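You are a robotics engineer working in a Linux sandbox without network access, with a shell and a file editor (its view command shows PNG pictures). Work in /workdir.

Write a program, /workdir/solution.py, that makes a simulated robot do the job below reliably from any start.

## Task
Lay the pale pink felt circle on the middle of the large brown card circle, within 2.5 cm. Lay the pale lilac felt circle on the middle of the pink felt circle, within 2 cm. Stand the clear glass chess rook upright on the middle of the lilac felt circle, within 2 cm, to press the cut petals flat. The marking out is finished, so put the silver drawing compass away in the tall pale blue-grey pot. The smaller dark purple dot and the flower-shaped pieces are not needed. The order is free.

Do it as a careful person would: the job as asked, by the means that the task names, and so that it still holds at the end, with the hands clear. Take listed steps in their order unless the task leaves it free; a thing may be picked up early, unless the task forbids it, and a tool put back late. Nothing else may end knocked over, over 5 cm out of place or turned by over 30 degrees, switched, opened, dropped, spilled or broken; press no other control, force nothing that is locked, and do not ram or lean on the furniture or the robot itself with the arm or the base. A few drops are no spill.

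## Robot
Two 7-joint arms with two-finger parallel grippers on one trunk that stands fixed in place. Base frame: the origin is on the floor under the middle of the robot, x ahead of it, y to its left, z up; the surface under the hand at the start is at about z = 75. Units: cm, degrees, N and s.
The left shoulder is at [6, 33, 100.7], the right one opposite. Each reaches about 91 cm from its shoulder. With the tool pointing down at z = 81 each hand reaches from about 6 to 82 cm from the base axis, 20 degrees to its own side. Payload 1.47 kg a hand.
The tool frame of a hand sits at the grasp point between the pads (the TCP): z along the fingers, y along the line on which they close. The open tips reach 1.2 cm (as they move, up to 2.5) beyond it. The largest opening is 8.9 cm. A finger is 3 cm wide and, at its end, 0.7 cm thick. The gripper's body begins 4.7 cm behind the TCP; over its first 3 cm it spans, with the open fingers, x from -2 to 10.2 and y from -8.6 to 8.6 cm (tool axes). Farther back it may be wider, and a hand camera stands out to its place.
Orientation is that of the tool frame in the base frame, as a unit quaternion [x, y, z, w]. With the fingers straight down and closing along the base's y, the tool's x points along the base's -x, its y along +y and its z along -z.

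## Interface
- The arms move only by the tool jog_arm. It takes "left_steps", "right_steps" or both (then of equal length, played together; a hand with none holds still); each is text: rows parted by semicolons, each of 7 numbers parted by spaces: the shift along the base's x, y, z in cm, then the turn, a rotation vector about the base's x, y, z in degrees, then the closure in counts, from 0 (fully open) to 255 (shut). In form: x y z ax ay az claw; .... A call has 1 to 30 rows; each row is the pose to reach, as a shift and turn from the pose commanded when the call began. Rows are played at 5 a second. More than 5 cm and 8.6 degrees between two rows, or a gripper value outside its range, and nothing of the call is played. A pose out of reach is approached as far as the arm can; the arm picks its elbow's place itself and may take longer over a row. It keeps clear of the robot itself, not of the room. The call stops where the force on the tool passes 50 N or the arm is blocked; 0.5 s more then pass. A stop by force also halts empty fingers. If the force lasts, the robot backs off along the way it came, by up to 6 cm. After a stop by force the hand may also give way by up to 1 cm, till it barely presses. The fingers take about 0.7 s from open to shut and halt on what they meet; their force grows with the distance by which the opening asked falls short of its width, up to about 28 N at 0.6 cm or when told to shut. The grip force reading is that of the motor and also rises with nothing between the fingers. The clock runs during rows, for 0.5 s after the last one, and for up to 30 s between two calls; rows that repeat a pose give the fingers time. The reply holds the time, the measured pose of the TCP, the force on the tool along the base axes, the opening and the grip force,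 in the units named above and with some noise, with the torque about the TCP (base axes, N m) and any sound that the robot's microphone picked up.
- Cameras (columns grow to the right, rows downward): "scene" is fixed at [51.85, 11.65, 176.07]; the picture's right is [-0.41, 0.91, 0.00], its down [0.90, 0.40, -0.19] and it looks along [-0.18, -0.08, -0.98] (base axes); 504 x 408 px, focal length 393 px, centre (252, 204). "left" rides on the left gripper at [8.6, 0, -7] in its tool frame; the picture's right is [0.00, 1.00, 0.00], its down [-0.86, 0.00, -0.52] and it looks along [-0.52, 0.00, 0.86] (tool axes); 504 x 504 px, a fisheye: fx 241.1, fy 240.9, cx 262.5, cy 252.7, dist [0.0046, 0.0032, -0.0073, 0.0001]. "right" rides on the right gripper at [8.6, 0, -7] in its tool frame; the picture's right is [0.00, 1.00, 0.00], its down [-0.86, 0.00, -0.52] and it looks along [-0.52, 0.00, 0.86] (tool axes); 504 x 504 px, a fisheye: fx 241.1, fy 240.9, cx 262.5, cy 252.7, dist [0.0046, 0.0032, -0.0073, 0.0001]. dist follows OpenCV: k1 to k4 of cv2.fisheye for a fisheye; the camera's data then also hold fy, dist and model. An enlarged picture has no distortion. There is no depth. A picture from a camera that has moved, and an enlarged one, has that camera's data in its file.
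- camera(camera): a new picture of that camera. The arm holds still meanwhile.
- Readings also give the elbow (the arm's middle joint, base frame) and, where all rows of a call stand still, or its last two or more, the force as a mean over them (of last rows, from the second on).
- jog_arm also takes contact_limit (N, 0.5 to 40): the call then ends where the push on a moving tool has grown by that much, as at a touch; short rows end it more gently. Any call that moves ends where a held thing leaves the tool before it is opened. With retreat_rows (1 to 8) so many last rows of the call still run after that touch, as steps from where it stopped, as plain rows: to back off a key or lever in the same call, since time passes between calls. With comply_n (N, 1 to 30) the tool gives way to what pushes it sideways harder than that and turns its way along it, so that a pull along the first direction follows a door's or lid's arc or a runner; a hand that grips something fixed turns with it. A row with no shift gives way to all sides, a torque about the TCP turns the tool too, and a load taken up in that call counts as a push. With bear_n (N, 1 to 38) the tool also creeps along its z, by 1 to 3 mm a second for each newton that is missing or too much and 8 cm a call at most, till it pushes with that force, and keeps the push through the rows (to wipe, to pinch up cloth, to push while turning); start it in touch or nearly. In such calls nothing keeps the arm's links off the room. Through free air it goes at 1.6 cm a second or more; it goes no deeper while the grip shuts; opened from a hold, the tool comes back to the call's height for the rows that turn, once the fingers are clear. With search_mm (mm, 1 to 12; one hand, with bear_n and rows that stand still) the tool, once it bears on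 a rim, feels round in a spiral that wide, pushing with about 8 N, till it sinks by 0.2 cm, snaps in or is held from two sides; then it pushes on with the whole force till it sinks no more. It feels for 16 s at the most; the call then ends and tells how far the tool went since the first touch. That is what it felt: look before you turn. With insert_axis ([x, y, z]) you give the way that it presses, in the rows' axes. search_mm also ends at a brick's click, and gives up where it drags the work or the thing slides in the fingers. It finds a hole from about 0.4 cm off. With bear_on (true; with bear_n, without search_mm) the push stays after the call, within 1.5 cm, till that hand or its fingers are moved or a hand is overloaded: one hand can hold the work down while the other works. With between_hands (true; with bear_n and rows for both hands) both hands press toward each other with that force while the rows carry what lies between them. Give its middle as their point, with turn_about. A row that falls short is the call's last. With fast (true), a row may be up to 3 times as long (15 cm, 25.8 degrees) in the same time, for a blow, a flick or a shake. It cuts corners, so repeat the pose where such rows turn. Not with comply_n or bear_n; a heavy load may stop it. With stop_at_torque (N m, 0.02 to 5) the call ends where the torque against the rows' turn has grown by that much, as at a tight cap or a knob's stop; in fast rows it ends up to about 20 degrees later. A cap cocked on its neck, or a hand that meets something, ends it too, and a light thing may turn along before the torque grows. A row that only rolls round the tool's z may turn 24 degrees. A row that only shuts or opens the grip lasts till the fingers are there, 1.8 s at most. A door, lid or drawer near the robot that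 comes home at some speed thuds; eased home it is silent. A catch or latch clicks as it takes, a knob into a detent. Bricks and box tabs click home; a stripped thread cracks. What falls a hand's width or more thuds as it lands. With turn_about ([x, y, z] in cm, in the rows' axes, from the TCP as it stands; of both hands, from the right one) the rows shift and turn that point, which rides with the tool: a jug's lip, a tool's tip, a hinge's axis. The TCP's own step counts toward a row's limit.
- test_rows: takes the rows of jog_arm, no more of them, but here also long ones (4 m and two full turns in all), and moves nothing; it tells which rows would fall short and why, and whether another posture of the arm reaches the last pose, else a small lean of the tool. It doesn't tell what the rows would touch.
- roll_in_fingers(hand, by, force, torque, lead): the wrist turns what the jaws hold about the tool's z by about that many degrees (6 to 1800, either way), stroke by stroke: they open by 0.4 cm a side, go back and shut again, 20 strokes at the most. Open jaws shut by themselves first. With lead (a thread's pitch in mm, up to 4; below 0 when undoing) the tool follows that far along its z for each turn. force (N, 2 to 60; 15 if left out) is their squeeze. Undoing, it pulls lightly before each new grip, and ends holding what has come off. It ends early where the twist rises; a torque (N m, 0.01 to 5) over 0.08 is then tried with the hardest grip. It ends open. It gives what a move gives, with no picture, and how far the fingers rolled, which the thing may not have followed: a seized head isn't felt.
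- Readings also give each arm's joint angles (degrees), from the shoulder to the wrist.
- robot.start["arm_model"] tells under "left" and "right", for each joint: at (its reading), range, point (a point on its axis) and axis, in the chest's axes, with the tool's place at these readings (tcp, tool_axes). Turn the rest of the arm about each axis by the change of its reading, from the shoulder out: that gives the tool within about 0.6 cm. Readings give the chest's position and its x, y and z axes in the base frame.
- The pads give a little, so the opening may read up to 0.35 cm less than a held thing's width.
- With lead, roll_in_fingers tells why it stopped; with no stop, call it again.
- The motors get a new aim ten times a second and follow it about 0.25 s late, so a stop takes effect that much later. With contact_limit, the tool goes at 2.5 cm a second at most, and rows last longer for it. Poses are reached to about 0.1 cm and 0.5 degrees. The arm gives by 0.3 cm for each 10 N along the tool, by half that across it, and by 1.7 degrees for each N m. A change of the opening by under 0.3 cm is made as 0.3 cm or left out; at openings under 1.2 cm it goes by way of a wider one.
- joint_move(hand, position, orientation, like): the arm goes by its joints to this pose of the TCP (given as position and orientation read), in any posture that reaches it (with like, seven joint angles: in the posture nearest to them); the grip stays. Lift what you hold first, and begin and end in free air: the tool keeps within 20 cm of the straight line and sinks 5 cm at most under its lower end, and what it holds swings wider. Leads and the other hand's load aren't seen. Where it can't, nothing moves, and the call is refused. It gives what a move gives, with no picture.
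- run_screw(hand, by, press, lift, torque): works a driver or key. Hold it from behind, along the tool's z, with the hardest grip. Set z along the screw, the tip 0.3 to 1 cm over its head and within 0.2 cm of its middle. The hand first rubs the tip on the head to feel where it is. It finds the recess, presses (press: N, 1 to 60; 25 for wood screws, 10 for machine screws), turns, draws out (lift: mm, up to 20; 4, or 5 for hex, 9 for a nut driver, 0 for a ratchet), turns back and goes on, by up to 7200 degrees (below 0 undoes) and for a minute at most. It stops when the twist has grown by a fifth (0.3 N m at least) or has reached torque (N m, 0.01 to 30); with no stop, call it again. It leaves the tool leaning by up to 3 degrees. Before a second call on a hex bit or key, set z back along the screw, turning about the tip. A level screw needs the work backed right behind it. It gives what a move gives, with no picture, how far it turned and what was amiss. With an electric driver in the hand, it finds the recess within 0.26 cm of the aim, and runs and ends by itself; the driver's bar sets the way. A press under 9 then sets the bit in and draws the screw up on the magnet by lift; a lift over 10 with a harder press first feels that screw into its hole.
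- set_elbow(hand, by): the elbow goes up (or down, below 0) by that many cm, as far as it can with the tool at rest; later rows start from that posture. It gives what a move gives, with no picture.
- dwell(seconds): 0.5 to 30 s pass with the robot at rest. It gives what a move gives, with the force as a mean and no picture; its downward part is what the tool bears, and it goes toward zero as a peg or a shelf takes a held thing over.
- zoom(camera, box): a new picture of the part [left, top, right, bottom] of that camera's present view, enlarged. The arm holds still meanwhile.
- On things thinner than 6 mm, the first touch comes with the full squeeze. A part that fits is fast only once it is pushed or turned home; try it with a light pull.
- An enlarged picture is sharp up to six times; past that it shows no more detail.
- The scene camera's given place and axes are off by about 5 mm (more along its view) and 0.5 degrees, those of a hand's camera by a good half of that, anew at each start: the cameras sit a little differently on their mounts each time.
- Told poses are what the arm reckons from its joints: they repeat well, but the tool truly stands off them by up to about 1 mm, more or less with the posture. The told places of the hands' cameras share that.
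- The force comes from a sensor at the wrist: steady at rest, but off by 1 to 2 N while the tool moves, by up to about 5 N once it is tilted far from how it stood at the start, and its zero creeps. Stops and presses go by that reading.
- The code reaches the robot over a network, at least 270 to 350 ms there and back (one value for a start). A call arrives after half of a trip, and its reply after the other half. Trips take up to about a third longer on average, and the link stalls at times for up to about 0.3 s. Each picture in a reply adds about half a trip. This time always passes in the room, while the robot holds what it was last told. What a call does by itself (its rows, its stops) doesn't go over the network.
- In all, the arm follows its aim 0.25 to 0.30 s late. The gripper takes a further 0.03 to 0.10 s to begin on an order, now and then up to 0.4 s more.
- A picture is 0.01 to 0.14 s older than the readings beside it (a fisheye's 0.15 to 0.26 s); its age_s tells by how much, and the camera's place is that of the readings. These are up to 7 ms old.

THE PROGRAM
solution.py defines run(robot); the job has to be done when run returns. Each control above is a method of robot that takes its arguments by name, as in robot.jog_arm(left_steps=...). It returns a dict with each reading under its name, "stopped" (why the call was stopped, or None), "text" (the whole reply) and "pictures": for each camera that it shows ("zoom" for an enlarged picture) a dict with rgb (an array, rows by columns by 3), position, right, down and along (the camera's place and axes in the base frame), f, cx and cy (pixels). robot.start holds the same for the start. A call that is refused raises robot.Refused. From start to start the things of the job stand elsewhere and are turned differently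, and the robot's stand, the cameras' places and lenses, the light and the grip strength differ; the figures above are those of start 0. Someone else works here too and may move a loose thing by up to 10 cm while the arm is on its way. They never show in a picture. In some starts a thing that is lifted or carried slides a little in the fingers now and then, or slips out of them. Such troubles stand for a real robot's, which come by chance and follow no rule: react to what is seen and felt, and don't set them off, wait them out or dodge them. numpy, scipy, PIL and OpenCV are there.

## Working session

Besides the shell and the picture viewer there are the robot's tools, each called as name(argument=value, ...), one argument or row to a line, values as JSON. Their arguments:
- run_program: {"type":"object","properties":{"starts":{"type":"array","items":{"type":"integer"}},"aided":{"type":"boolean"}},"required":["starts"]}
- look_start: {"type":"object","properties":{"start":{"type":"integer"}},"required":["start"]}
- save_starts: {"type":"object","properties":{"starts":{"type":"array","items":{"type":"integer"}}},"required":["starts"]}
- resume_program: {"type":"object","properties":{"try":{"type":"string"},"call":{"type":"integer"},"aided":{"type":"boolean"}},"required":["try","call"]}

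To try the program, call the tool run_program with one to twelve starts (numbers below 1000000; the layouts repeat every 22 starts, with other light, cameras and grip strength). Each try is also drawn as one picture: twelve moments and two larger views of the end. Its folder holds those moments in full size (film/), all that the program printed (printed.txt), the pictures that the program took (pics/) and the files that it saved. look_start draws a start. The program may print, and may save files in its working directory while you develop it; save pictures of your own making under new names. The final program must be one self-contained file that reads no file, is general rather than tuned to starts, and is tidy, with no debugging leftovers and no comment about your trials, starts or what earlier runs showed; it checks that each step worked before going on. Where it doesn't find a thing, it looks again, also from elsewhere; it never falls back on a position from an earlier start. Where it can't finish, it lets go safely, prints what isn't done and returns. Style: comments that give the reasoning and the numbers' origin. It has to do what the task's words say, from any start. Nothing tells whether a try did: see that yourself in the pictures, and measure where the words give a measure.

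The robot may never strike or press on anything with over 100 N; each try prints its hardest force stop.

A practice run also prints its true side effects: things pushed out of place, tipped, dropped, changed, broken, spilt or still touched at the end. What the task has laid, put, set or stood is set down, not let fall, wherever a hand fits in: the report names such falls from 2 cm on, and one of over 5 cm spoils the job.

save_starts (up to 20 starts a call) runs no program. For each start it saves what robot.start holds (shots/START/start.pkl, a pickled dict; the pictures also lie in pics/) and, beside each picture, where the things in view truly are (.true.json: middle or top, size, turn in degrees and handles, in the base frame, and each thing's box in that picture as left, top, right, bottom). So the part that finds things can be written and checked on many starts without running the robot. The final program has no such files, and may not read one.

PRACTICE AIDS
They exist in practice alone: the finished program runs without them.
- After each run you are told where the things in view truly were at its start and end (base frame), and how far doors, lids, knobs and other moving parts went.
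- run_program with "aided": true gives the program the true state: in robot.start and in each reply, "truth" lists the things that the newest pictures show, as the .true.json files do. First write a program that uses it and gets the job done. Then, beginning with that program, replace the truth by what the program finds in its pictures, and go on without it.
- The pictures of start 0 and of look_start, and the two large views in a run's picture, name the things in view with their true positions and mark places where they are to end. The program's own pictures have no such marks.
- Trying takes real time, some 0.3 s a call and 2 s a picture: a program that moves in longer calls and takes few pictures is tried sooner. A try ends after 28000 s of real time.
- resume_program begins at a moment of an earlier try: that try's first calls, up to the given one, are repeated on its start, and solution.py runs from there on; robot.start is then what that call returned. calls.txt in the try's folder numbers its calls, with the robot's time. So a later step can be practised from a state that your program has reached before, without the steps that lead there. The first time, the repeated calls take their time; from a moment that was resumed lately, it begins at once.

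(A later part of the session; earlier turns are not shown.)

```bash
cd /workdir; sed -n 1,400p dev/main.py
```

```text
"""Stacks two felt circles and a glass rook on a card circle, and puts a compass in its pot.

The left hand stows the compass first, since it may lie on the felt or the card. The right
hand then builds the stack. Both parts run as a loop: look what is still to do, do that one
step, look again. A thing that has slipped or been moved is so simply found and taken anew.
Units are cm, degrees and N, in the base frame.
"""
import itertools
import math

import cv2
import numpy as np
from scipy.ndimage import maximum_filter
from scipy.signal import fftconvolve
from scipy.spatial.transform import Rotation

# Measured sizes of the things.
TABLE = 75.0
CARD_RADIUS = 8.0
FELT_RADIUS = 3.0
POT_RIM, POT_FLOOR = 84.3, 75.6     # heights of the rim and of the inner floor
POT_OUTER, POT_INNER = 3.4, 2.85    # radii
ROOK_TOP, ROOK_FOOT = 80.0, 75.6    # heights of the rings of the crown and the foot
LEG, HANDLE = 8.9, 2.0              # lengths on the compass, from its pivot
GREY = np.array([-0.28, 0.37])      # red and blue tone of grey things, against the wood

# The hand.
STROKE = 8.9                        # widest opening
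FINGERTIP = 2.6                     # reach of the nearly shut fingers beyond the TCP
CAMERA = np.array([8.6, 0, -7])     # in the tool frame
CAMERA_REACH = 78                   # from the shoulder, looking down
HELD_PIVOT = np.array([0.5, 0, 2.15])   # the held compass's pivot, in the tool frame

# Heights of the TCP.
SURVEY = 98                         # the camera is 30 cm over the table
HOVER = 91                          # the fingertips clear the pot and the glue gun
CLOSE = 84                          # they just clear the rook, and hide nothing under them

MIDDLE = np.array([46.0, 0.0])      # of the part of the table that the hands reach
# The stack from the bottom, and how far off the middle of the one below each layer may lie:
# what the task allows, less 0.5 cm for the error of the measurement.
LAYERS = ('card', 'pink', 'lilac', 'rook')
LIMITS = {'pink': 2.0, 'lilac': 1.5, 'rook': 1.5}


class Trouble(Exception):
    """A step has not gone as planned."""


# ------------------------------------------------------------------ geometry

def unit(angle):
    return np.array([math.cos(math.radians(angle)), math.sin(math.radians(angle))])


def bearing(vector):
    return math.degrees(math.atan2(vector[1], vector[0]))


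def apart(a, b):
    """Distance between two places, seen from above."""
    return math.hypot(a[0] - b[0], a[1] - b[1])


def attitude(yaw, pitch=0):
    """The tool's orientation. At pitch 0 it points down, with its camera on the side
    opposite to the bearing yaw; a positive pitch swings the fingers to that side."""
    return Rotation.from_euler('ZY', [yaw, pitch], degrees=True) * Rotation.from_quat([0, 1, 0, 0])


def project(camera, points):
    """Pixels (column, row) of points of the base frame."""
    rays = np.asarray(points, float) - camera['position']
    x, y, z = rays @ camera['right'], rays @ camera['down'], rays @ camera['along']
    if camera.get('model') == 'fisheye':
        off_axis = np.hypot(x, y) + 1e-9
        angle = np.arctan2(off_axis, z)
        scale = angle * np.polyval([*camera['dist'][::-1], 1], angle ** 2) / off_axis
    else:
        scale = 1 / np.maximum(z, 1e-3)
    return np.stack([camera['cx'] + camera['f'] * x * scale,
                     camera['cy'] + camera.get('fy', camera['f']) * y * scale], -1)


def held_compass(sag, slide, lengths):
    """Points on the two legs of the held compass, in the tool frame. The legs, 16 degrees
    apart, run along the tool's -x, unless they have sagged toward its z or slid outward."""
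    cos, sin = unit(sag)
    lengths = np.asarray(lengths, float)[:, None]
    middle = HELD_PIVOT + (lengths + slide) * [-cos, 0, sin]
    return np.stack([middle + lengths * [0, side * 0.14, 0] for side in (-1, 1)])


def deepest_fit(sag, slide):
    """Pitch, and the TCP's place beyond the pot's axis and its height, at which the compass
    hangs lowest in the pot while it and the hand keep clear of the wall. Slanted, a corner
    of the fingers dips into the mouth, which leaves the points about 1 cm to drop."""
    legs = held_compass(sag, slide, np.linspace(0, LEG, 19))[0]
    # Lower edge and end of a finger as it stands when it has let go, and the gripper's body.
    edge = [(-1.5, 1.7, z) for z in np.linspace(-4.7, FINGERTIP, 19)]
    end = [(x, 1.7, FINGERTIP) for x in np.linspace(-1.5, 1.5, 9)]
    points = np.vstack([legs, edge, end, [(-2.2, 5, -4.7), (-2.2, 5, -12)]])
    beyond, height = np.meshgrid(np.arange(-6, 4, 0.1), np.arange(83, 97, 0.1))
    fits = []
    for pitch in range(0, 76, 3):
        x, y, z = attitude(180, pitch).apply(points).T
        x, z = x + beyond[..., None], z + height[..., None]
        clear = (z > POT_RIM + 0.2) | (np.hypot(x, y) < POT_INNER - 0.4)
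        tip = z[..., len(legs) - 1]
        cost = np.where(clear.all(-1), np.maximum(tip, POT_FLOOR + 0.3), np.inf)
        # Among equals: no lower than needed, and the points toward the near wall,
        # so that the compass comes to lean across the pot.
        cost += 0.2 * abs(tip - POT_FLOOR - 0.3) + 0.3 * abs(x[..., len(legs) - 1] + 1.9)
        best = np.argmin(cost)
        fits.append((cost.flat[best], pitch, beyond.flat[best], height.flat[best]))
    return min(fits)[1:]


# -------------------------------------------------------------------- vision

def blur(image, sigma):
    return cv2.GaussianBlur(image, (0, 0), sigma)


def tones(rgb):
    """Brightness, red against green and blue against green, as logarithms:
    exposure and colour cast then only add a constant to each."""
    red, green, blue = np.moveaxis(np.log(rgb.astype(np.float32) + 10), -1, 0)
    return np.stack([green, red - green, blue - green], -1)


def background(image, width):
    """Tones without whatever is narrower than half that width (pixels)."""
    middle = np.median(image.reshape(-1, 3), 0)
    coarse = np.clip((image - middle) * 80 + 128.5, 0, 255).astype(np.uint8)
    return (cv2.medianBlur(coarse, int(width) | 1) - np.float32(128)) / 80 + middle


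def with_wood(picture):
    """Adds the tones of the orange table top, the reference for all other colours."""
    pixels = tones(picture['rgb'][::3, ::3]).reshape(-1, 3)
    bright, red, blue = pixels.T
    wood = pixels[(bright > 4.2) & (red > 0.12) & (blue < -0.26)]
    usual = np.float32([5.15, 0.26, -0.35])
    return dict(picture, wood=np.median(wood, 0) if len(wood) > 200 else usual)


class Plan:
    """A picture redrawn to scale on a level plane. Whatever lies at that
    height has its true shape and size there, from any point of view."""

    def __init__(self, picture, centre, reach, margin, height, per_cm):
        half = int((reach + margin) * per_cm)
        steps = np.arange(-half, half + 1) / per_cm
        self.per_cm = per_cm
        self.xy = np.stack(np.meshgrid(centre[0] + steps, centre[1] + steps), -1)
        self.within = (abs(self.xy - centre[:2]) <= reach).all(-1)
        points = np.dstack([self.xy, np.full(self.xy.shape[:2], height)])
        pixels = project(picture, points).astype(np.float32)
        rgb = cv2.remap(picture['rgb'].astype(np.float32), pixels, None, cv2.INTER_CUBIC,
                        borderMode=cv2.BORDER_REPLICATE)
        self.tones = tones(rgb.clip(0, 255)) - picture['wood']
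        rows, columns = picture['rgb'].shape[:2]
        rays = points - picture['position']
        rays /= np.linalg.norm(rays, axis=-1, keepdims=True)
        # Under 24 degrees to the plane, the view is too smeared.
        self.seen = ((pixels > 1) & (pixels < [columns - 2, rows - 2])).all(-1) & (rays[..., 2] < -0.4)
        if picture.get('model') == 'fisheye':
            # The lens ends 60 degrees off its axis; the gripper's body begins 34 under it.
            ahead = rays @ picture['along']
            self.seen &= (ahead > 0.5) & (rays @ picture['down'] < 0.68 * ahead)

    def offsets(self, reach):
        half = int(reach * self.per_cm) + 2
        y, x = np.mgrid[-half:half + 1, -half:half + 1] / self.per_cm
        return x, y

    def around(self, values, inner, outer, turns=0):
        """Mean of the values over a ring about every point."""
        x, y = self.offsets(outer)
        radius = np.hypot(x, y)
        weight = (np.clip((radius - inner) * self.per_cm + 0.5, 0, 1)
                  * np.clip((outer - radius) * self.per_cm + 0.5, 0, 1))
        kernel = weight / weight.sum() * np.exp(-1j * turns * np.arctan2(y, x))
        return fftconvolve(values * self.seen, kernel, 'same').real

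    def edges(self, width=1.4):
        """Direction of the edges finer than that width (pixels), as unit complex numbers of
        the doubled angle. The faint rings of glass so count as much as strong outlines."""
        smooth = blur(self.tones, 0.6)
        detail = (smooth - blur(smooth, width)) * np.float32([1, 1.5, 1.5])
        slope = cv2.Sobel(detail, -1, 1, 0) + 1j * cv2.Sobel(detail, -1, 0, 1)
        doubled = (slope ** 2).sum(-1)
        energy = blur((abs(slope) ** 2).sum(-1), 1)
        noise = 2 * np.median(energy[self.seen]) + 1e-6 if self.seen.any() else 1
        return (blur(doubled.real, 1) + 1j * blur(doubled.imag, 1)) / (energy + noise)

    def roundness(self, edges, inner, outer):
        """How well edges run round every point: near 1 for a circle, 0 for lines and grids."""
        return self.around(edges, inner, outer, turns=2)

    def peak(self, score, least):
        """Place of the highest summit within reach, between the pixels; None if it is too low."""
        summits = score * (self.within & (score == maximum_filter(score, self.per_cm)))
        best = np.unravel_index(np.argmax(summits), score.shape)
        LAST[0] = summits[best]  #DEV
        if summits[best] < least:
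            return None
        near = np.linalg.norm(self.xy - self.xy[best], axis=-1) < 0.8
        weight = np.maximum(score - 0.85 * score[best], 0) * near
        return (self.xy * weight[..., None]).sum((0, 1)) / weight.sum()


LAST = [0]  #DEV
def see_card(picture, near, reach):
    """Middle of the brown disc of 16 cm; no other has that size."""
    plan = Plan(picture, near, reach, CARD_RADIUS + 1, TABLE, 4)
    _, red, blue = np.moveaxis(blur(plan.tones, 1), -1, 0)
    brown = (abs(red) < 0.2) & (abs(blue - 0.12) < 0.15)
    edges = plan.edges(4)
    # From close by, the error in the camera's height changes the size by 3 %.
    score = np.max([plan.roundness(edges, CARD_RADIUS * size - 0.2, CARD_RADIUS * size + 0.2)
                    for size in (0.97, 1, 1.03)], 0)
    return plan.peak(score * (plan.around(brown, 4, 7.5) > 0.5), 0.4)


def see_felt(picture, near, reach, lilac):
    """Middle of the pink or the lilac disc of 6 cm.

    Against the wood, (red, blue) is about (0, 0.47) for pink and (-0.06, 0.64) for lilac;
    purple has (0, 1.0), and the flowers have more red. Under the lamp, pink may burn out to
    white and lilac fade toward pink. So the two classes overlap, and of two discs in view
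    the more violet one counts as the lilac. The white dot is too small, and the felt
    sheets go on beyond a disc's rim."""
    plan = Plan(picture, near, reach, 4.5, TABLE + 0.3, 6)
    bright, red, blue = np.moveaxis(blur(plan.tones, 1), -1, 0)
    white = np.percentile(tones(picture['rgb'])[..., 0], 99.9) - picture['wood'][0]
    burnt = (bright > white - 0.16) & (red < -0.13) & (blue > 0.25)
    tinted = (red + blue > 0.2) & (red < 0.13) & (blue > 0.28) & (blue < 0.82) & (bright > -0.65)
    violet = blue - 0.4 * red
    if lilac:
        felt = np.where(burnt, 0.3, tinted * np.clip((violet - 0.42) / 0.13, 0, 1))
    else:
        felt = np.where(burnt, 1, tinted * np.clip((0.6 - violet) / 0.12, 0, 1))
    score = plan.around(felt, 1.2, FELT_RADIUS) - 2 * plan.around(felt, FELT_RADIUS + 0.4, 4.2)
    return plan.peak(score, 0.48)


def see_pot(picture, near, reach):
    """Middle of the pot's mouth: a pale grey ring round a dark floor."""
    plan = Plan(picture, near, reach, POT_OUTER + 1, POT_RIM, 7)
    bright = plan.tones[..., 0]
    grey = np.linalg.norm(plan.tones[..., 1:] - GREY, axis=-1) < 0.22
    rim = plan.around(grey & (bright > -0.5), POT_INNER + 0.1, POT_OUTER - 0.1)
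    floor = plan.around(grey & (bright < -0.55), -1, POT_INNER - 0.2)
    ring = plan.roundness(plan.edges(), POT_INNER - 0.1, POT_OUTER + 0.1)
    return plan.peak(ring * rim * np.clip(floor / 0.2, 0, 1), 0.4)


def pot_is_filled(picture, pot):
    """Whether bright legs cross the dark floor of the pot, seen from straight above."""
    plan = Plan(picture, pot, POT_INNER, 0, POT_FLOOR, 15)
    floor = blur(plan.tones[..., 0], 1)[np.linalg.norm(plan.xy - pot, axis=-1) < POT_INNER - 0.4]
    LAST[0] = np.mean(floor > np.median(floor) + 0.3)  #DEV
    return np.mean(floor > np.median(floor) + 0.3) > 0.025


def see_rook(picture, near, reach):
    """Axis of the upright rook. Of the glass only thin rings show: those of the crown and,
    4.4 cm under them, that of the foot. Together they score 0.45 to 0.7. A button is
    as round as the crown, but the ground does not show through it."""
    crown = Plan(picture, near, reach, 2, ROOK_TOP, 22)
    foot = Plan(picture, near, reach, 2, ROOK_FOOT, 22)
    rings = (crown.roundness(crown.edges(), 0.68, 1.1).clip(0)
             * foot.roundness(foot.edges(), 1.38, 1.54).clip(0)) ** 0.5
    opaque = np.linalg.norm([crown.around(tone, -1, 0.6) - crown.around(tone, 1.3, 1.7)
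                             for tone in np.moveaxis(crown.tones, -1, 0)], axis=0)
    return crown.peak(rings - 0.5 * (opaque - 0.2).clip(0), 0.36)


def silver_bars(plan):
    """How much each point looks like a thin silver bar, from 0 to 1: greyer than
    the ground about it or, where the ground is grey too, lighter or darker."""
    own = blur(plan.tones, 0.06 * plan.per_cm)
    ground = background(own, 2.5 * plan.per_cm)
    colour, ground_colour = (np.linalg.norm(t[..., 1:] - GREY, axis=-1) for t in (own, ground))
    greyer = (ground_colour - colour) / np.maximum(ground_colour, 0.25) / 0.7
    contrast = abs(own - ground)[..., 0] / 0.2 * (ground_colour + colour < 0.3)
    return (np.clip(np.maximum(greyer, contrast), 0, 1) * plan.seen).astype(np.float32)


def compass_kernel(plan, heading, spread):
    """Takes the mean over the compass's outline, less the mean over a margin round it."""
    x, y = plan.offsets(LEG + 1)
    outside = np.hypot(x, y) - 0.6      # the hub
    for angle, length, width in ((heading, HANDLE, 0.22),
                                 (heading + 180 - spread / 2, LEG, 0.33),
                                 (heading + 180 + spread / 2, LEG, 0.33)):
        cos, sin = unit(angle)
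        ahead = np.clip(x * cos + y * sin, 0, length)
        taper = 1 - 0.8 * (ahead / LEG) ** 2
        outside = np.minimum(outside, np.hypot(x - ahead * cos, y - ahead * sin) - width * taper)
    inside = np.clip(0.5 - outside * plan.per_cm, 0, 1)
    margin = (outside > 0.15) & (outside < 0.8)
    return (inside / inside.sum() - margin / margin.sum()).astype(np.float32)


def see_compass(picture, near, reach):
    """The lying compass: x and y of its pivot, and the bearing of its head. Its legs lie
    48 degrees apart, and 16 once the fingers have pressed them together."""
    headings, spreads = np.arange(0, 360, 5), (16, 26, 37, 48)
    for per_cm in (4, 10):      # coarsely, then finely about the best fit
        plan = Plan(picture, near, reach, LEG + 1.5, TABLE + 0.5, per_cm)
        bars = silver_bars(plan)
        fits = []
        for heading, spread in itertools.product(headings, spreads):
            score = cv2.matchTemplate(bars, compass_kernel(plan, heading, spread), cv2.TM_CCORR)
            _, top, _, corner = cv2.minMaxLoc(score)
            fits.append((top, heading, spread, *np.add(corner, (len(bars) - len(score)) // 2)))
        top, heading, spread, column, row = max(fits)
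        near, reach = plan.xy[row, column], 1.5
        headings, spreads = heading + np.arange(-6, 7, 1.5), np.clip(spread + np.arange(-6, 7, 3), 10, 60)
    LAST[0] = top  #DEV
    return np.array([*near, heading]) if top > 0.55 else None


def see_change(before, after):
    """A function that tells, from 0 to 1, how much two pictures from one place differ at
    given points. Exposure and shadows change broad areas, and are left out."""
    # The arm settles by a few pixels between the two, so they are first laid on each other.
    old, new = (cv2.cvtColor(picture['rgb'], cv2.COLOR_RGB2GRAY) for picture in (before, after))
    corners = cv2.goodFeaturesToTrack(old, 200, 0.01, 12)
    warp, _ = cv2.estimateAffine2D(corners, cv2.calcOpticalFlowPyrLK(old, new, corners, None)[0],
                                   ransacReprojThreshold=1)
    aligned = cv2.warpAffine(before['rgb'], warp, new.shape[::-1], borderMode=cv2.BORDER_REPLICATE)
    difference = blur(tones(after['rgb']) - tones(aligned), 1)
    thin = np.linalg.norm(difference - background(difference, 61), axis=-1)
    change = np.clip(thin / 0.2, 0, 1)

    def at(points):
        column, row = np.moveaxis(np.rint(project(after, points)).astype(int), -1, 0)
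        return change[row.clip(0, len(change) - 1), column.clip(0, change.shape[1] - 1)].mean()

    return at


def see_held_compass(change, tcp, turn):
    """Sag and slide of the compass in the fingers, from the side; None if it is not there."""
    fits = []
    # The last 0.9 cm, needle and lead, are too thin to show.
    lengths, past = np.linspace(3, LEG - 1.1, 30), np.linspace(LEG - 0.6, LEG + 0.4, 6)
    for sag, slide in itertools.product(np.arange(-30, 92, 1.5), np.arange(-1.5, 2.6, 0.25)):
        across = turn.apply([unit(sag)[1], 0, unit(sag)[0]])
        legs, beyond = (tcp + held_compass(sag, slide, part) @ turn.as_matrix().T
                        for part in (lengths, past))
        for shift in np.arange(-0.9, 1, 0.15):       # the camera's own error
            beside = np.stack([legs + (shift + side) * across for side in (-1, 1)])
            on = legs + shift * across
            score = (change(on) - change(beside)
                     + 0.25 * (change(on[:, -6:]) - change(beyond + shift * across)))
            fits.append((score, sag, slide, shift))
    score, sag, slide, shift = max(fits)
    LAST[0] = score, shift  #DEV
    return (sag, slide) if score > 0.4 else None


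# How to see each thing, and the height at which a picture of it is enlarged, if it is.
SIGHT = {
    'card': (see_card, None),
    'pink': (lambda *view: see_felt(*view, lilac=False), None),
    'lilac': (lambda *view: see_felt(*view, lilac=True), None),
    'pot': (see_pot, None),
    'rook': (see_rook, 77.5),
    'compass': (see_compass, 75.5),
}


# -------------------------------------------------------------------- motion

class Hand:
    """One arm with its gripper and camera. Its yaw is counted on past a full turn,
    so that the wrist always rolls the way that its stop allows."""

    def __init__(self, robot, side):
        self.robot, self.side = robot, side
        self.sign = 1 if side == 'left' else -1
        self.shoulder = np.array([6, 33 * self.sign])
        self.claw = 0
        self.yaw = 0
        self.camera_error = np.zeros(3)     # in the tool frame
        self.read(robot.start)

    def read(self, reply):
        self.position = np.array(reply[self.side + '_position'], float)
        self.turn = Rotation.from_quat(reply[self.side + '_orientation'])
        self.opening = reply[self.side + '_opening']
        _, closing, fingers = self.turn.as_matrix().T
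        self.yaw += (bearing(closing) - 90 - self.yaw + 180) % 360 - 180
        self.pitch = bearing([-fingers[2], -fingers[:2] @ unit(self.yaw)])
```

```bash
cd /workdir; sed -n 400,864p dev/main.py
```

```text
    def outward(self, place):
        """The yaw with the camera on the far side of a place: the middle of the wrist's range."""
        return bearing(place[:2] - self.shoulder) + 180 * self.sign

    def allowed(self, yaw, place):
        """The yaw nearest to this one that the wrist can take at a place. Its stop leaves
        a gap of about 35 degrees, with the camera toward the shoulder."""
        middle = self.outward(place) - 11 * self.sign
        return middle + np.clip((yaw - middle + 180) % 360 - 180, -162, 162)

    def play(self, rows, **options):
        text = '; '.join(' '.join(f'{value:.3f}' for value in row[:6]) + f' {round(row[6])}'
                         for row in rows)
        reply = self.robot.jog_arm(**{self.side + '_steps': text}, **options)
        self.read(reply)
        return reply['stopped']

    def move(self, goal, yaw=None, pitch=None, step=4.0, touch=None):
        """Goes straight to a pose, by that step a row. With touch (N) it may stop at a
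        contact, and tells whether it has; any other stop or shortfall is trouble."""
        start = np.array([*self.position, self.yaw, self.pitch])
        way = np.array([*goal, self.yaw if yaw is None else yaw,
                        self.pitch if pitch is None else pitch]) - start
        # Rows may turn by 8.6 degrees, and a call has 30 at most.
        count = math.ceil(max(np.linalg.norm(way[:3]) / step, np.linalg.norm(way[3:]) / 7.5, 1))
        poses = start + np.outer(np.arange(1, count + 1) / count, way)
        for first in range(0, count, 22):
            rows = [[*(pose[:3] - self.position),
                     *(attitude(*pose[3:]) * self.turn.inv()).as_rotvec(degrees=True), self.claw]
                    for pose in poses[first:first + 22]]
            stopped = self.play(rows, **({'contact_limit': touch} if touch else {}))
            if stopped and touch:
                return True
            if stopped:
                raise Trouble(f'the {self.side} hand was stopped: {stopped}')
            if np.linalg.norm(self.position - poses[first:first + 22][-1, :3]) > 1:
                raise Trouble(f'the {self.side} hand cannot reach {np.round(goal)}')
        return False

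    def lift(self, height, step=2.0):
        if self.position[2] < height - 0.5:
            self.move([*self.position[:2], height], step=step)

    def travel(self, place, height, yaw, pitch=0):
        """Goes over a place, clear of all that stands on the way."""
        self.lift(HOVER)
        self.move([*place[:2], max(height, HOVER)], yaw, pitch)
        if height < HOVER:
            self.move([*place[:2], height], step=2)

    def park(self):
        """Out of the other arm's way and the scene camera's view."""
        place = np.array([32, 40 * self.sign])
        if apart(self.position, place) > 1:
            self.lift(SURVEY - 4)
            self.move([*place, 108], self.outward(place), 0)

    def look_down(self, place):
        """Brings the camera straight over a place. With the hand leaning by 30 degrees it
        looks along its axis, where it sees best; close to the shoulder there is no room for that."""
        yaw = self.outward(place)
        pitch = float(np.clip(2 * (apart(place, self.shoulder) - 26), 0, 30))
        goal = np.array([*place[:2], SURVEY + 7]) - attitude(yaw, pitch).apply(CAMERA)
        self.lift(HOVER)
        self.claw = 0       # wide open, the fingers hide the least
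        self.move(goal, yaw, pitch)

    def feel_down(self, expected):
        """Lowers the TCP until it touches, about at the expected height, and tells where.
        The arm stops 0.3 s late, so the last centimetres go at 0.75 cm a second."""
        place = self.position[:2]
        if not (self.move([*place, expected + 1.2], step=0.5, touch=4)
                or self.move([*place, expected - 1.5], step=0.15, touch=2)):
            raise Trouble(f'the {self.side} hand has found nothing to touch')
        return self.position[2]

    def fingers(self, opening, rows=6, **options):
        """Brings the fingers to an opening, evenly over that many rows."""
        claw = 255 * (1 - opening / STROKE)
        claws = [*np.linspace(self.claw, claw, rows + 1)[1:], claw, claw]
        self.claw = claw
        self.play([[0] * 6 + [value] for value in claws], **options)

    def picture(self, centre=None, reach=None):
        """A picture; with a centre, enlarged to that reach about it."""
        whole = self.robot.camera(camera=self.side)['pictures'][self.side]
        picture = whole = with_wood(whole)
        if centre is not None:
            pixel = project(whole, centre)
            half = whole['f'] * math.atan(reach / np.linalg.norm(centre - whole['position']))
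            box = np.clip([*(pixel - half), *(pixel + half)], 0, len(whole['rgb']))
            picture = self.robot.zoom(camera=self.side, box=[int(v) for v in box])['pictures']['zoom']
        return dict(picture, wood=whole['wood'],
                    position=picture['position'] + self.turn.apply(self.camera_error))

    def see(self, name, near, reach):
        """Where a new picture shows a thing, within about that reach of a place; or None."""
        finder, height = SIGHT[name]
        near = np.array(near[:2])
        if height is None:
            return finder(self.picture(), near, reach)
        size = LEG if name == 'compass' else 2.5
        return finder(self.picture(np.array([*near, height]), reach + size), near, reach)


# ----------------------------------------------------------------------- job

class Job:
    def __init__(self, robot):
        self.robot = robot
        self.left, self.right = Hand(robot, 'left'), Hand(robot, 'right')
        self.places = {}        # where each thing was last seen
        self.homes = {}         # where each was first taken from
        self.load = None        # hand and name of what is being carried
        self.searches = 0
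        self.pinches = 0        # failed pinches in a row

    def make_way(self, hand):
        (self.right if hand is self.left else self.left).park()

    # Finding things

    def overview(self):
        """First guesses from the scene camera, good to 1.5 cm. It does not show the glass."""
        self.left.park()
        self.right.park()
        picture = with_wood(self.robot.camera(camera='scene')['pictures']['scene'])
        for name in ('card', 'pink', 'lilac', 'pot', 'compass'):
            place = SIGHT[name][0](picture, MIDDLE, 34)
            if place is not None:
                self.places[name] = place

    def viewpoints(self, hand, name):
        """Where the thing was last seen, then a grid over the table from there outward.
        The grid keeps to the middle strip, since tall things stand at both ends, and
        is shifted from search to search, to give other views."""
        last = self.places.get(name)
        if last is not None and apart(last, hand.shoulder) < CAMERA_REACH:
            yield last[:2]
        self.searches += 1
        shift = 5 * (self.searches % 3 - 1)
        grid = np.array(list(itertools.product(np.arange(32, 80, 15) + shift, range(-20, 26, 15))))
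        yield from sorted((spot for spot in grid if 28 < apart(spot, hand.shoulder) < CAMERA_REACH),
                          key=lambda spot: apart(spot, MIDDLE if last is None else last))

    def sightings(self, hand, name):
        """Yields places of the thing for as long as the caller turns them down."""
        self.make_way(hand)
        for spot in self.viewpoints(hand, name):
            for _ in range(2):      # a thing that has just been moved is still close by
                hand.look_down(spot)
                place = hand.see(name, spot, 10)
                if place is None:
                    break
                self.places[name] = place
                yield place
        raise Trouble(f'the {name} is nowhere to be seen')

    def find(self, hand, name):
        """Place of a thing; the camera ends straight over it."""
        for place in self.sightings(hand, name):
            if apart(hand.position + hand.turn.apply(CAMERA), place) > 1:
                hand.look_down(place)
                place = hand.see(name, place, 3)
            if place is not None:
                self.places[name] = place
                return place

    def approach(self, hand, name, grip, opening):
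        """Brings the open fingers close over a thing, and sees that it is still there.
        grip(place) gives the TCP's x and y, the yaw and the pitch for it."""
        for place in self.sightings(hand, name):
            hand.fingers(opening, 1)
            spot, yaw, pitch = grip(place)
            hand.travel(spot, HOVER, yaw, pitch)
            place = hand.see(name, place, 3)
            if place is None:
                continue
            spot, yaw, pitch = grip(place)
            hand.move([*spot, CLOSE], yaw, pitch, step=2)
            again = hand.see(name, place, 3)
            if again is not None and apart(again, place) < 0.8:
                self.places[name] = place
                self.homes.setdefault(name, place[:2])
                return place

    def calibrate(self, hand):
        """The camera sits about 3 mm off its given place. That error turns with the hand,
        so it is half the difference between two views of one disc from opposite sides."""
        place = self.find(hand, 'pink')
        views = []
        for side in (-90, 90):
            hand.travel(place, HOVER, hand.outward(place) + side)
            views.append(hand.see('pink', place, 3))
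        if views[0] is None or views[1] is None or apart(*views) > 2.5:
            raise Trouble('the pink circle has moved between two views')
        hand.camera_error += hand.turn.inv().apply([*(views[0] - views[1]) / 2, 0])

    # Holding things

    def check_hold(self):
        """Shut on nothing, the fingers read 0; on the felt 0.25, the compass 1.2, the rook 2."""
        hand, name = self.load
        least, most = {'compass': (0.8, 1.7), 'rook': (1.6, 2.5)}.get(name, (0.14, 0.8))
        if not least < hand.opening < most:
            raise Trouble(f'the fingers stand {hand.opening:.2f} cm apart: no proper hold on the {name}')

    def carry(self, goal, yaw=None, pitch=None, step=2.0):
        hand, name = self.load
        try:
            hand.move(goal, yaw, pitch, step)
        finally:
            self.places[name] = hand.position[:2]       # where to look, should it have fallen
        self.check_hold()

    def let_go(self):
        """Lays down whatever is still held after trouble, where it came from, and backs off."""
        if self.load is None:
            return
        hand, name = self.load
        hand.fingers(0, 1)
        if hand.opening > 0.14:
            home = self.homes[name]
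            self.make_way(hand)
            if apart(hand.position, home) > 1.5:
                # The compass goes back over the pot's rim; the others stay low.
                hand.lift(SURVEY if name == 'compass' else CLOSE)
                hand.move([*home, hand.position[2]], hand.allowed(hand.yaw, home),
                          hand.pitch if name == 'rook' else 0, step=2)
            hand.feel_down(ROOK_TOP + 0.6 if name == 'rook' else TABLE + FINGERTIP)
            hand.fingers(hand.opening + 2.5)
            self.places[name] = home
        self.load = None
        hand.lift(HOVER)

    # The compass

    def compass_step(self):
        """What is still to do about the compass, or None."""
        pot = self.find(self.left, 'pot')
        picture = self.left.picture(np.array([*pot, POT_RIM]), 5)
        return None if pot_is_filled(picture, pot) else self.stow_compass

    def take_compass(self):
        """Takes it just under the pivot, with the head toward the camera. The fingers
        press the legs together, so that they go into the pot."""
        hand = self.left

        def grip(place):
            spot = place[:2] - HELD_PIVOT[0] * unit(place[2])
            return spot, hand.allowed(place[2] + 180, spot), 0

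        # The open legs are 2.6 cm wide at the fingers' far edge; this leaves 1.1 cm a side.
        self.approach(hand, 'compass', grip, 4.8)
        if hand.feel_down(TABLE + FINGERTIP) > TABLE + FINGERTIP + 1.2:
            raise Trouble('the fingers have met something over the compass')
        # The fingers grow 0.15 cm longer as they shut, and are not to scrape.
        hand.move(hand.position + [0, 0, 0.2])
        hand.fingers(0, 10)
        self.load = hand, 'compass'
        self.check_hold()
        self.carry(hand.position + [0, 0, 3], step=1)
        self.carry([*hand.position[:2], HOVER - 2])

    def watch_pot(self, pot, aim):
        """Turns the right camera on the space over the pot, from 40 cm to the side."""
        hand = self.right
        camera = np.array([*(pot - 40 * unit(aim + 75)), 104])
        yaw = hand.allowed(aim + 75, camera)
        hand.move(camera - attitude(yaw, -40).apply(CAMERA), yaw, -40)

    def stow_compass(self):
        hand = self.left
        self.take_compass()

        # The pot is placed anew from close by, with the camera nearly over it.
        pot = self.places['pot']
        yaw = hand.outward(pot)
        ahead = -unit(yaw)
        self.carry([*(pot - 10 * ahead), HOVER + 2], yaw, step=3)
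        pot = hand.see('pot', pot, 3)
        if pot is None:
            raise Trouble('the pot is no longer where it was')

        # The compass may have turned in the fingers. The other camera tells how it hangs,
        # from a picture without it and one with it.
        self.carry([*(pot - 18 * ahead), HOVER + 2])
        self.watch_pot(pot, yaw - 180)
        view = np.array([*(pot + ahead), POT_RIM + 5.5]), 9
        before = self.right.picture(*view)
        self.carry([*pot, POT_RIM + 12], pitch=65)
        change = see_change(before, self.right.picture(*view))
        hang = see_held_compass(change, hand.position, hand.turn)
        if hang is None:
            raise Trouble('the compass does not hang from the fingers as it should')

        # The points start over the middle of the mouth, where they have the most room.
        pitch, beyond, height = deepest_fit(*hang)
        points = attitude(yaw, pitch).apply(held_compass(*hang, [LEG]).mean((0, 1)))
        self.carry([*pot, POT_RIM + 1.5] - points, yaw, pitch, step=1)
        goal = np.array([*(pot + beyond * ahead), height])
        if hand.move(goal, step=0.4, touch=2) and hand.position[2] > height + 1.5:
            raise Trouble('the compass has touched something on its way into the pot')
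        self.check_hold()
        hand.fingers(2.0, 3)
        self.load = None
        hand.move(hand.position + [0, 0, 3] - hand.turn.apply([0, 0, 6]), step=1)
        self.right.park()
        hand.lift(SURVEY)

    # The stack

    def stack_step(self):
        """What is still to do about the stack, or None."""
        hand = self.right
        card = self.find(hand, 'card')
        seen = {'card': card}
        for name in LAYERS[1:]:
            brought = name in self.places and apart(self.places[name], card) < 14
            seen[name] = hand.see(name, card, 5) if brought else None
        if seen['lilac'] is not None and apart(self.places.get('pink', MIDDLE), seen['lilac']) < 4:
            seen['pink'] = self.places.get('pink')      # covered, so where it was last seen
        self.places.update({name: place for name, place in seen.items() if place is not None})

        for level, (below, name) in enumerate(zip(LAYERS, LAYERS[1:]), 1):
            if seen[name] is not None and apart(seen[name], seen[below]) < LIMITS[name]:
                continue
            for above in LAYERS[:level:-1]:
                if seen[above] is not None and apart(seen[above], card) < 6:
                    return lambda: self.shift(above, None)
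            return lambda: self.shift(name, below)
        return None

    def shift(self, name, below):
        """Puts a layer on the one below it or, without that, back where it came from."""
        if name == 'rook':
            self.take_rook()
            self.set_rook(self.bring_over(below))
        else:
            width = self.take_felt(name)
            self.lay_felt(self.bring_over(below), width)

    def bring_over(self, below):
        """Carries the load until the camera is over its target, and places that anew."""
        hand, name = self.load
        if below is None:
            return self.homes[name]
        target = self.places[below]
        self.carry([*(target - hand.turn.apply(CAMERA)[:2].clip(-9, 9)), hand.position[2]], step=2.5)
        target = hand.see(below, target, 3)
        if target is None:
            raise Trouble(f'the {below} circle is no longer where it was')
        self.places[below] = target
        return target

    def take_felt(self, name):
        """Pinches up a fold in the middle of the circle, and tells from what opening.
        A narrow fold leaves little crease; after a miss it takes more, and bears harder."""
        hand = self.right
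        width, force = 2.8 + 0.4 * min(self.pinches, 3), 3 + min(self.pinches, 3)
        # One yaw for both circles lays their creases into each other.
        yaw = hand.outward(self.places['card'])
        self.approach(hand, name, lambda place: (place, yaw, 0), width)
        if hand.feel_down(TABLE + FINGERTIP) > TABLE + FINGERTIP + 1.8:
            raise Trouble(f'the fingers have met something over the {name} circle')
        hand.fingers(width, 1, bear_n=force)
        hand.fingers(0, bear_n=force)
        self.load = hand, name
        self.pinches += 1
        self.check_hold()
        self.carry(hand.position + [0, 0, 3.5], step=1)
        self.pinches = 0
        return width

    def lay_felt(self, target, width):
        """Spreads the fold again as it was gathered, and pats its crease flat."""
        hand, name = self.load
        self.carry([*target, hand.position[2]])
        hand.feel_down(TABLE + FINGERTIP + 0.2)
        self.check_hold()
        hand.fingers(0, 1, bear_n=3)
        hand.fingers(width, bear_n=3)       # wider, the fingers would drag the card
        self.load = None
        hand.move(hand.position + [0, 0, 3], step=1)
        hand.fingers(0.2, 2)
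        hand.feel_down(TABLE + FINGERTIP + 0.2)
        hand.fingers(0.2, 4, bear_n=5)
        hand.lift(CLOSE)
        hand.fingers(6, 1)

    def take_rook(self):
        """Takes the crown between the pads, which then reach 1 cm under it."""
        hand = self.right

        def grip(place):
            # Upright, the hand reaches 68 cm from the shoulder, and 0.4 cm more for each
            # degree that it leans. The pads lie flat on the crown at any such lean.
            pitch = float(np.clip((apart(place, hand.shoulder) - 68) / 0.4, 0, 35))
            yaw = hand.outward(place)
            if 'pot' in self.places and apart(place, self.places['pot']) < 15 and not pitch:
                yaw = hand.allowed(bearing(self.places['pot'] - place), place)   # camera averted
            return place - attitude(yaw, pitch).apply([0, 0, 1])[:2], yaw, pitch

        self.approach(hand, 'rook', grip, 6)
        if hand.move([*hand.position[:2], ROOK_TOP + 0.6], step=0.5, touch=3):
            raise Trouble('the fingers have met something beside the rook')
        hand.fingers(0, 8)
        self.load = hand, 'rook'
        self.check_hold()
        self.carry(hand.position + [0, 0, 2], step=0.7)

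    def set_rook(self, target):
        hand, _ = self.load
        spot = target - hand.turn.apply([0, 0, 1])[:2]
        # Higher for the last stretch: the crease stands up 1 cm, and the rook may hang low.
        self.carry([*hand.position[:2], CLOSE])
        self.carry([*spot, CLOSE])
        hand.feel_down(ROOK_TOP + 0.7)
        self.check_hold()
        hand.fingers(0, 3, bear_n=4)
        hand.fingers(5.5)
        self.load = None
        hand.lift(HOVER)

    # The whole

    def attempt(self, action):
        """Runs an action with empty hands, and tells whether it went through."""
        try:
            self.let_go()
            action()
        except (Trouble, self.robot.Refused) as trouble:
            print('Trouble:', trouble)
            return False
        return True

    def see_through(self, next_step, rounds):
        """Looks and acts by turns, and tells whether a look has found nothing left to do."""
        for rounds_left in range(rounds, -1, -1):
            due = []
            if not self.attempt(lambda: due.append(next_step())):
                continue
            if due[0] is None:
                return True
            if rounds_left:
                self.attempt(due[0])
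        return False


def run(robot):
    job = Job(robot)
    job.attempt(job.overview)
    for hand in (job.right, job.left):
        any(job.attempt(lambda: job.calibrate(hand)) for _ in range(2))
    stowed = job.see_through(job.compass_step, 6)
    stacked = job.see_through(job.stack_step, 14)
    job.attempt(job.left.park)
    job.attempt(job.right.park)
    if not stowed:
        print('Not done: the compass is not in the pot.')
    if not stacked:
        print('Not done: the felt circles and the rook do not all lie on the middle of the card.')
    if stowed and stacked:
        print('Done: the stack is built, and the compass is in the pot.')
```

```bash
cd /workdir; cat dev/tail.py; cat dev/x3.py; cat dev/common.py; cat dev/build.py; cat dev/mont.py; ls runs/018_start10 | head; ls runs/018_start10/film runs/018_start10/pics | head -40
```

```text
# ---- development logging
import json as _json, builtins as _b, time as _time
_out = open('out.txt', 'w'); _LOG = []; _T = {}; _now = [0]
_N = {'card': 'large card circle', 'pink': 'pink felt circle', 'lilac': 'lilac felt circle', 'pot': 'pencil pot', 'compass': 'drawing compass', 'rook': 'glass chess rook'}
def log(*a): _b.print('%5.0f' % _now[0], *a, file=_out, flush=True)
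def print(*a): log('PRINT', *a); _b.print(*[str(x)[:110] for x in a])
class _Proxy:
    def __init__(s, r): s.r = r; s.start = r.start; s.Refused = r.Refused; s.n = 0
    def __getattr__(s, k):
        def f(**kw):
            r = getattr(s.r, k)(**kw); s.n += 1; _now[0] = r.get('t', 0)
            if k in ('camera', 'zoom'):
                tr = {t['name']: t for t in r.get('truth') or [] if t['name'] in _N.values() or t['name'] == 'compass leg'}
                _T.update(tr)
                _LOG.append({'tag': k, 'n': s.n, 'truth': tr, 'r': {a: v for a, v in r.items() if a.startswith(('left', 'right'))}})
                _json.dump(_LOG, open('log.json', 'w'))
            else:
                h = 'left' if 'left_steps' in kw else 'right'
                note = [l[:150] for l in r['text'].split('\n') if 'out of reach' in l or 'sound' in l.lower() or 'heard' in l.lower()]
                log('   #%d' % s.n, h[0], np.round(r[h + '_position'], 1), 'o', r[h + '_opening'], 'F', r[h + '_wrist_force'], 'J', r[h + '_joint angles'][4:], 'ez', r[h + '_elbow'][2], {a: v for a, v in kw.items() if 'steps' not in a} or '', (r['stopped'] or '')[:160], note or '')
            return r
        return f
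def _truth(name):
    t = _T.get(_N[name])
    if not t: return None
    c = np.array(t['centre'][:2])
    return c + 3.5 * unit(t['yaw']) if name == 'compass' else c
_see = Hand.see
def see(s, name, near, reach):
    p = _see(s, name, near, reach); t = _truth(name)
    _LOG[-1]['tag'] = 'see_' + name; _LOG[-1]['near'] = [float(v) for v in near[:2]]; _LOG[-1]['reach'] = reach; _LOG[-1]['err'] = s.camera_error.tolist()
    log('SEE', name, 'pic', _LOG[-1]['n'], None if p is None else np.round(p, 2), 'score %.2f' % LAST[0], 'err', None if p is None or t is None else np.round(p[:2] - t, 2), 'true', None if t is None else t.round(1))
    return p
Hand.see = see
def _wrap(name):
    g = globals()[name]
    def f(*a):
        r = g(*a); c = _T.get('drawing compass', {})
        if _LOG: _LOG[-1]['tag'] = name
        log('FN', name, r, LAST[0], {k: c.get(k) for k in ('centre', 'tilt', 'foot_top_z')}); return r
    globals()[name] = f
for _n in ('pot_is_filled', 'see_held_compass', 'deepest_fit'): _wrap(_n)
_run = run
def run(robot):
    _run(_Proxy(robot))
    log('END', {k: [_T[v].get(a) for a in ('centre', 'tilt', 'top_z', 'lies_open') if a in _T[v]] for k, v in _N.items() if v in _T})

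# dev: lets each thing fall once, half way through its long carry
_carry=Job.carry; _done=set()
def carry(self, goal, yaw=None, pitch=None, step=2.0):
    hand,name=self.load
    if name in DROP and name not in _done and apart(goal,hand.position)>6:
        _done.add(name)
        hand.move((hand.position+np.array(goal))/2, step=step)
        hand.fingers(hand.opening+1.2,1); hand.move(hand.position+[0,0,4]); hand.fingers(0,1)
        self.places[name]=hand.position[:2]
        log('PRINT dropped',name,hand.position)
        raise Trouble('dev drop')
    return _carry(self,goal,yaw,pitch,step)
Job.carry=carry
DROP=('compass','pink','lilac','rook')
import json, pickle, numpy as np, cv2
def truth(s):
    d={}
    for c in ('scene','left','right'):
        for t in json.load(open(f'/workdir/shots/{s}/pics/000_{c}.true.json'))['things']:
            d.setdefault(t['name'],dict(t,boxes={}))
            if 'box' in t: d[t['name']]['boxes'][c]=t['box']
    return d
def start(s): return pickle.load(open(f'/workdir/shots/{s}/start.pkl','rb'))
def loadpic(f):
    c=json.load(open(f[:-4]+'.json'))
    c={k:(np.array(v) if isinstance(v,list) else v) for k,v in c.items()}
    c['rgb']=cv2.imread(f)[:,:,::-1].copy()
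    return c
import glob
def tagged(run):
    """[(tag, picture path, entry)] of a run that wrote log.json"""
    log=json.load(open(f'/workdir/runs/{run}/log.json'))
    fs=sorted(f for f in glob.glob(f'/workdir/runs/{run}/pics/*.png') if not f.split('/')[-1].startswith('000'))
    return [(e['tag'],f,e) for e,f in zip(log[1:],fs)]
def logged(run):
    """[(entry, picture path)] of a run made with dev/tail.py"""
    log=json.load(open(f'/workdir/runs/{run}/log.json'))
    fs=sorted(f for f in glob.glob(f'/workdir/runs/{run}/pics/*.png') if not f.split('/')[-1].startswith('000'))
    assert len(fs)==len(log),(len(fs),len(log))
    return list(zip(log,fs))
import sys
s=open('/workdir/dev/main.py').read()
if sys.argv[1]=='dev':
    s+=open('/workdir/dev/tail.py').read()
    for extra in sys.argv[2:]: s+=open(extra).read()
else:
    s=''.join(l for l in s.splitlines(True) if '#DEV' not in l)
open('/workdir/solution.py','w').write(s)
import sys, cv2, numpy as np
def mont(files, out, cols=3, size=504):
    ims=[]
    for f in files:
        im=cv2.imread(f) if isinstance(f,str) else f
        h,w=im.shape[:2]; k=size/max(h,w)
        im=cv2.resize(im,None,fx=k,fy=k,interpolation=cv2.INTER_AREA if k<1 else cv2.INTER_CUBIC)
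        t=np.zeros((size,size,3),np.uint8); t[:im.shape[0],:im.shape[1]]=im[:size,:size]
        if isinstance(f,str): cv2.putText(t,f.split('/')[-1][:-4],(4,14),0,0.45,(0,255,0),1)
        ims.append(t)
    while len(ims)%cols: ims.append(np.zeros((size,size,3),np.uint8))
    cv2.imwrite(out,np.vstack([np.hstack(ims[i:i+cols]) for i in range(0,len(ims),cols)]))
if __name__=='__main__':
    mont(sys.argv[3:],'/workdir/view/m.png',int(sys.argv[1]),int(sys.argv[2]))
calls.txt
film
film.png
log.json
out.txt
pics
printed.txt
solution.py
runs/018_start10/film:
00_0s.png
01_51s.png
02_88s.png
03_146s.png
04_232s.png
05_360s.png
06_499s.png
07_688s.png
08_851s.png
09_1049s.png
10_1229s.png
11_1483s.png

runs/018_start10/pics:
000_left.json
000_left.png
000_right.json
000_right.png
000_scene.json
000_scene.png
007_scene.json
007_scene.png
010_right.json
010_right.png
012_right.json
012_right.png
016_right.json
016_right.png
021_left.json
021_left.png
024_left.json
024_left.png
028_left.json
028_left.png
031_left.json
031_left.png
032_left.json
032_left.png
033_zoom.json
```

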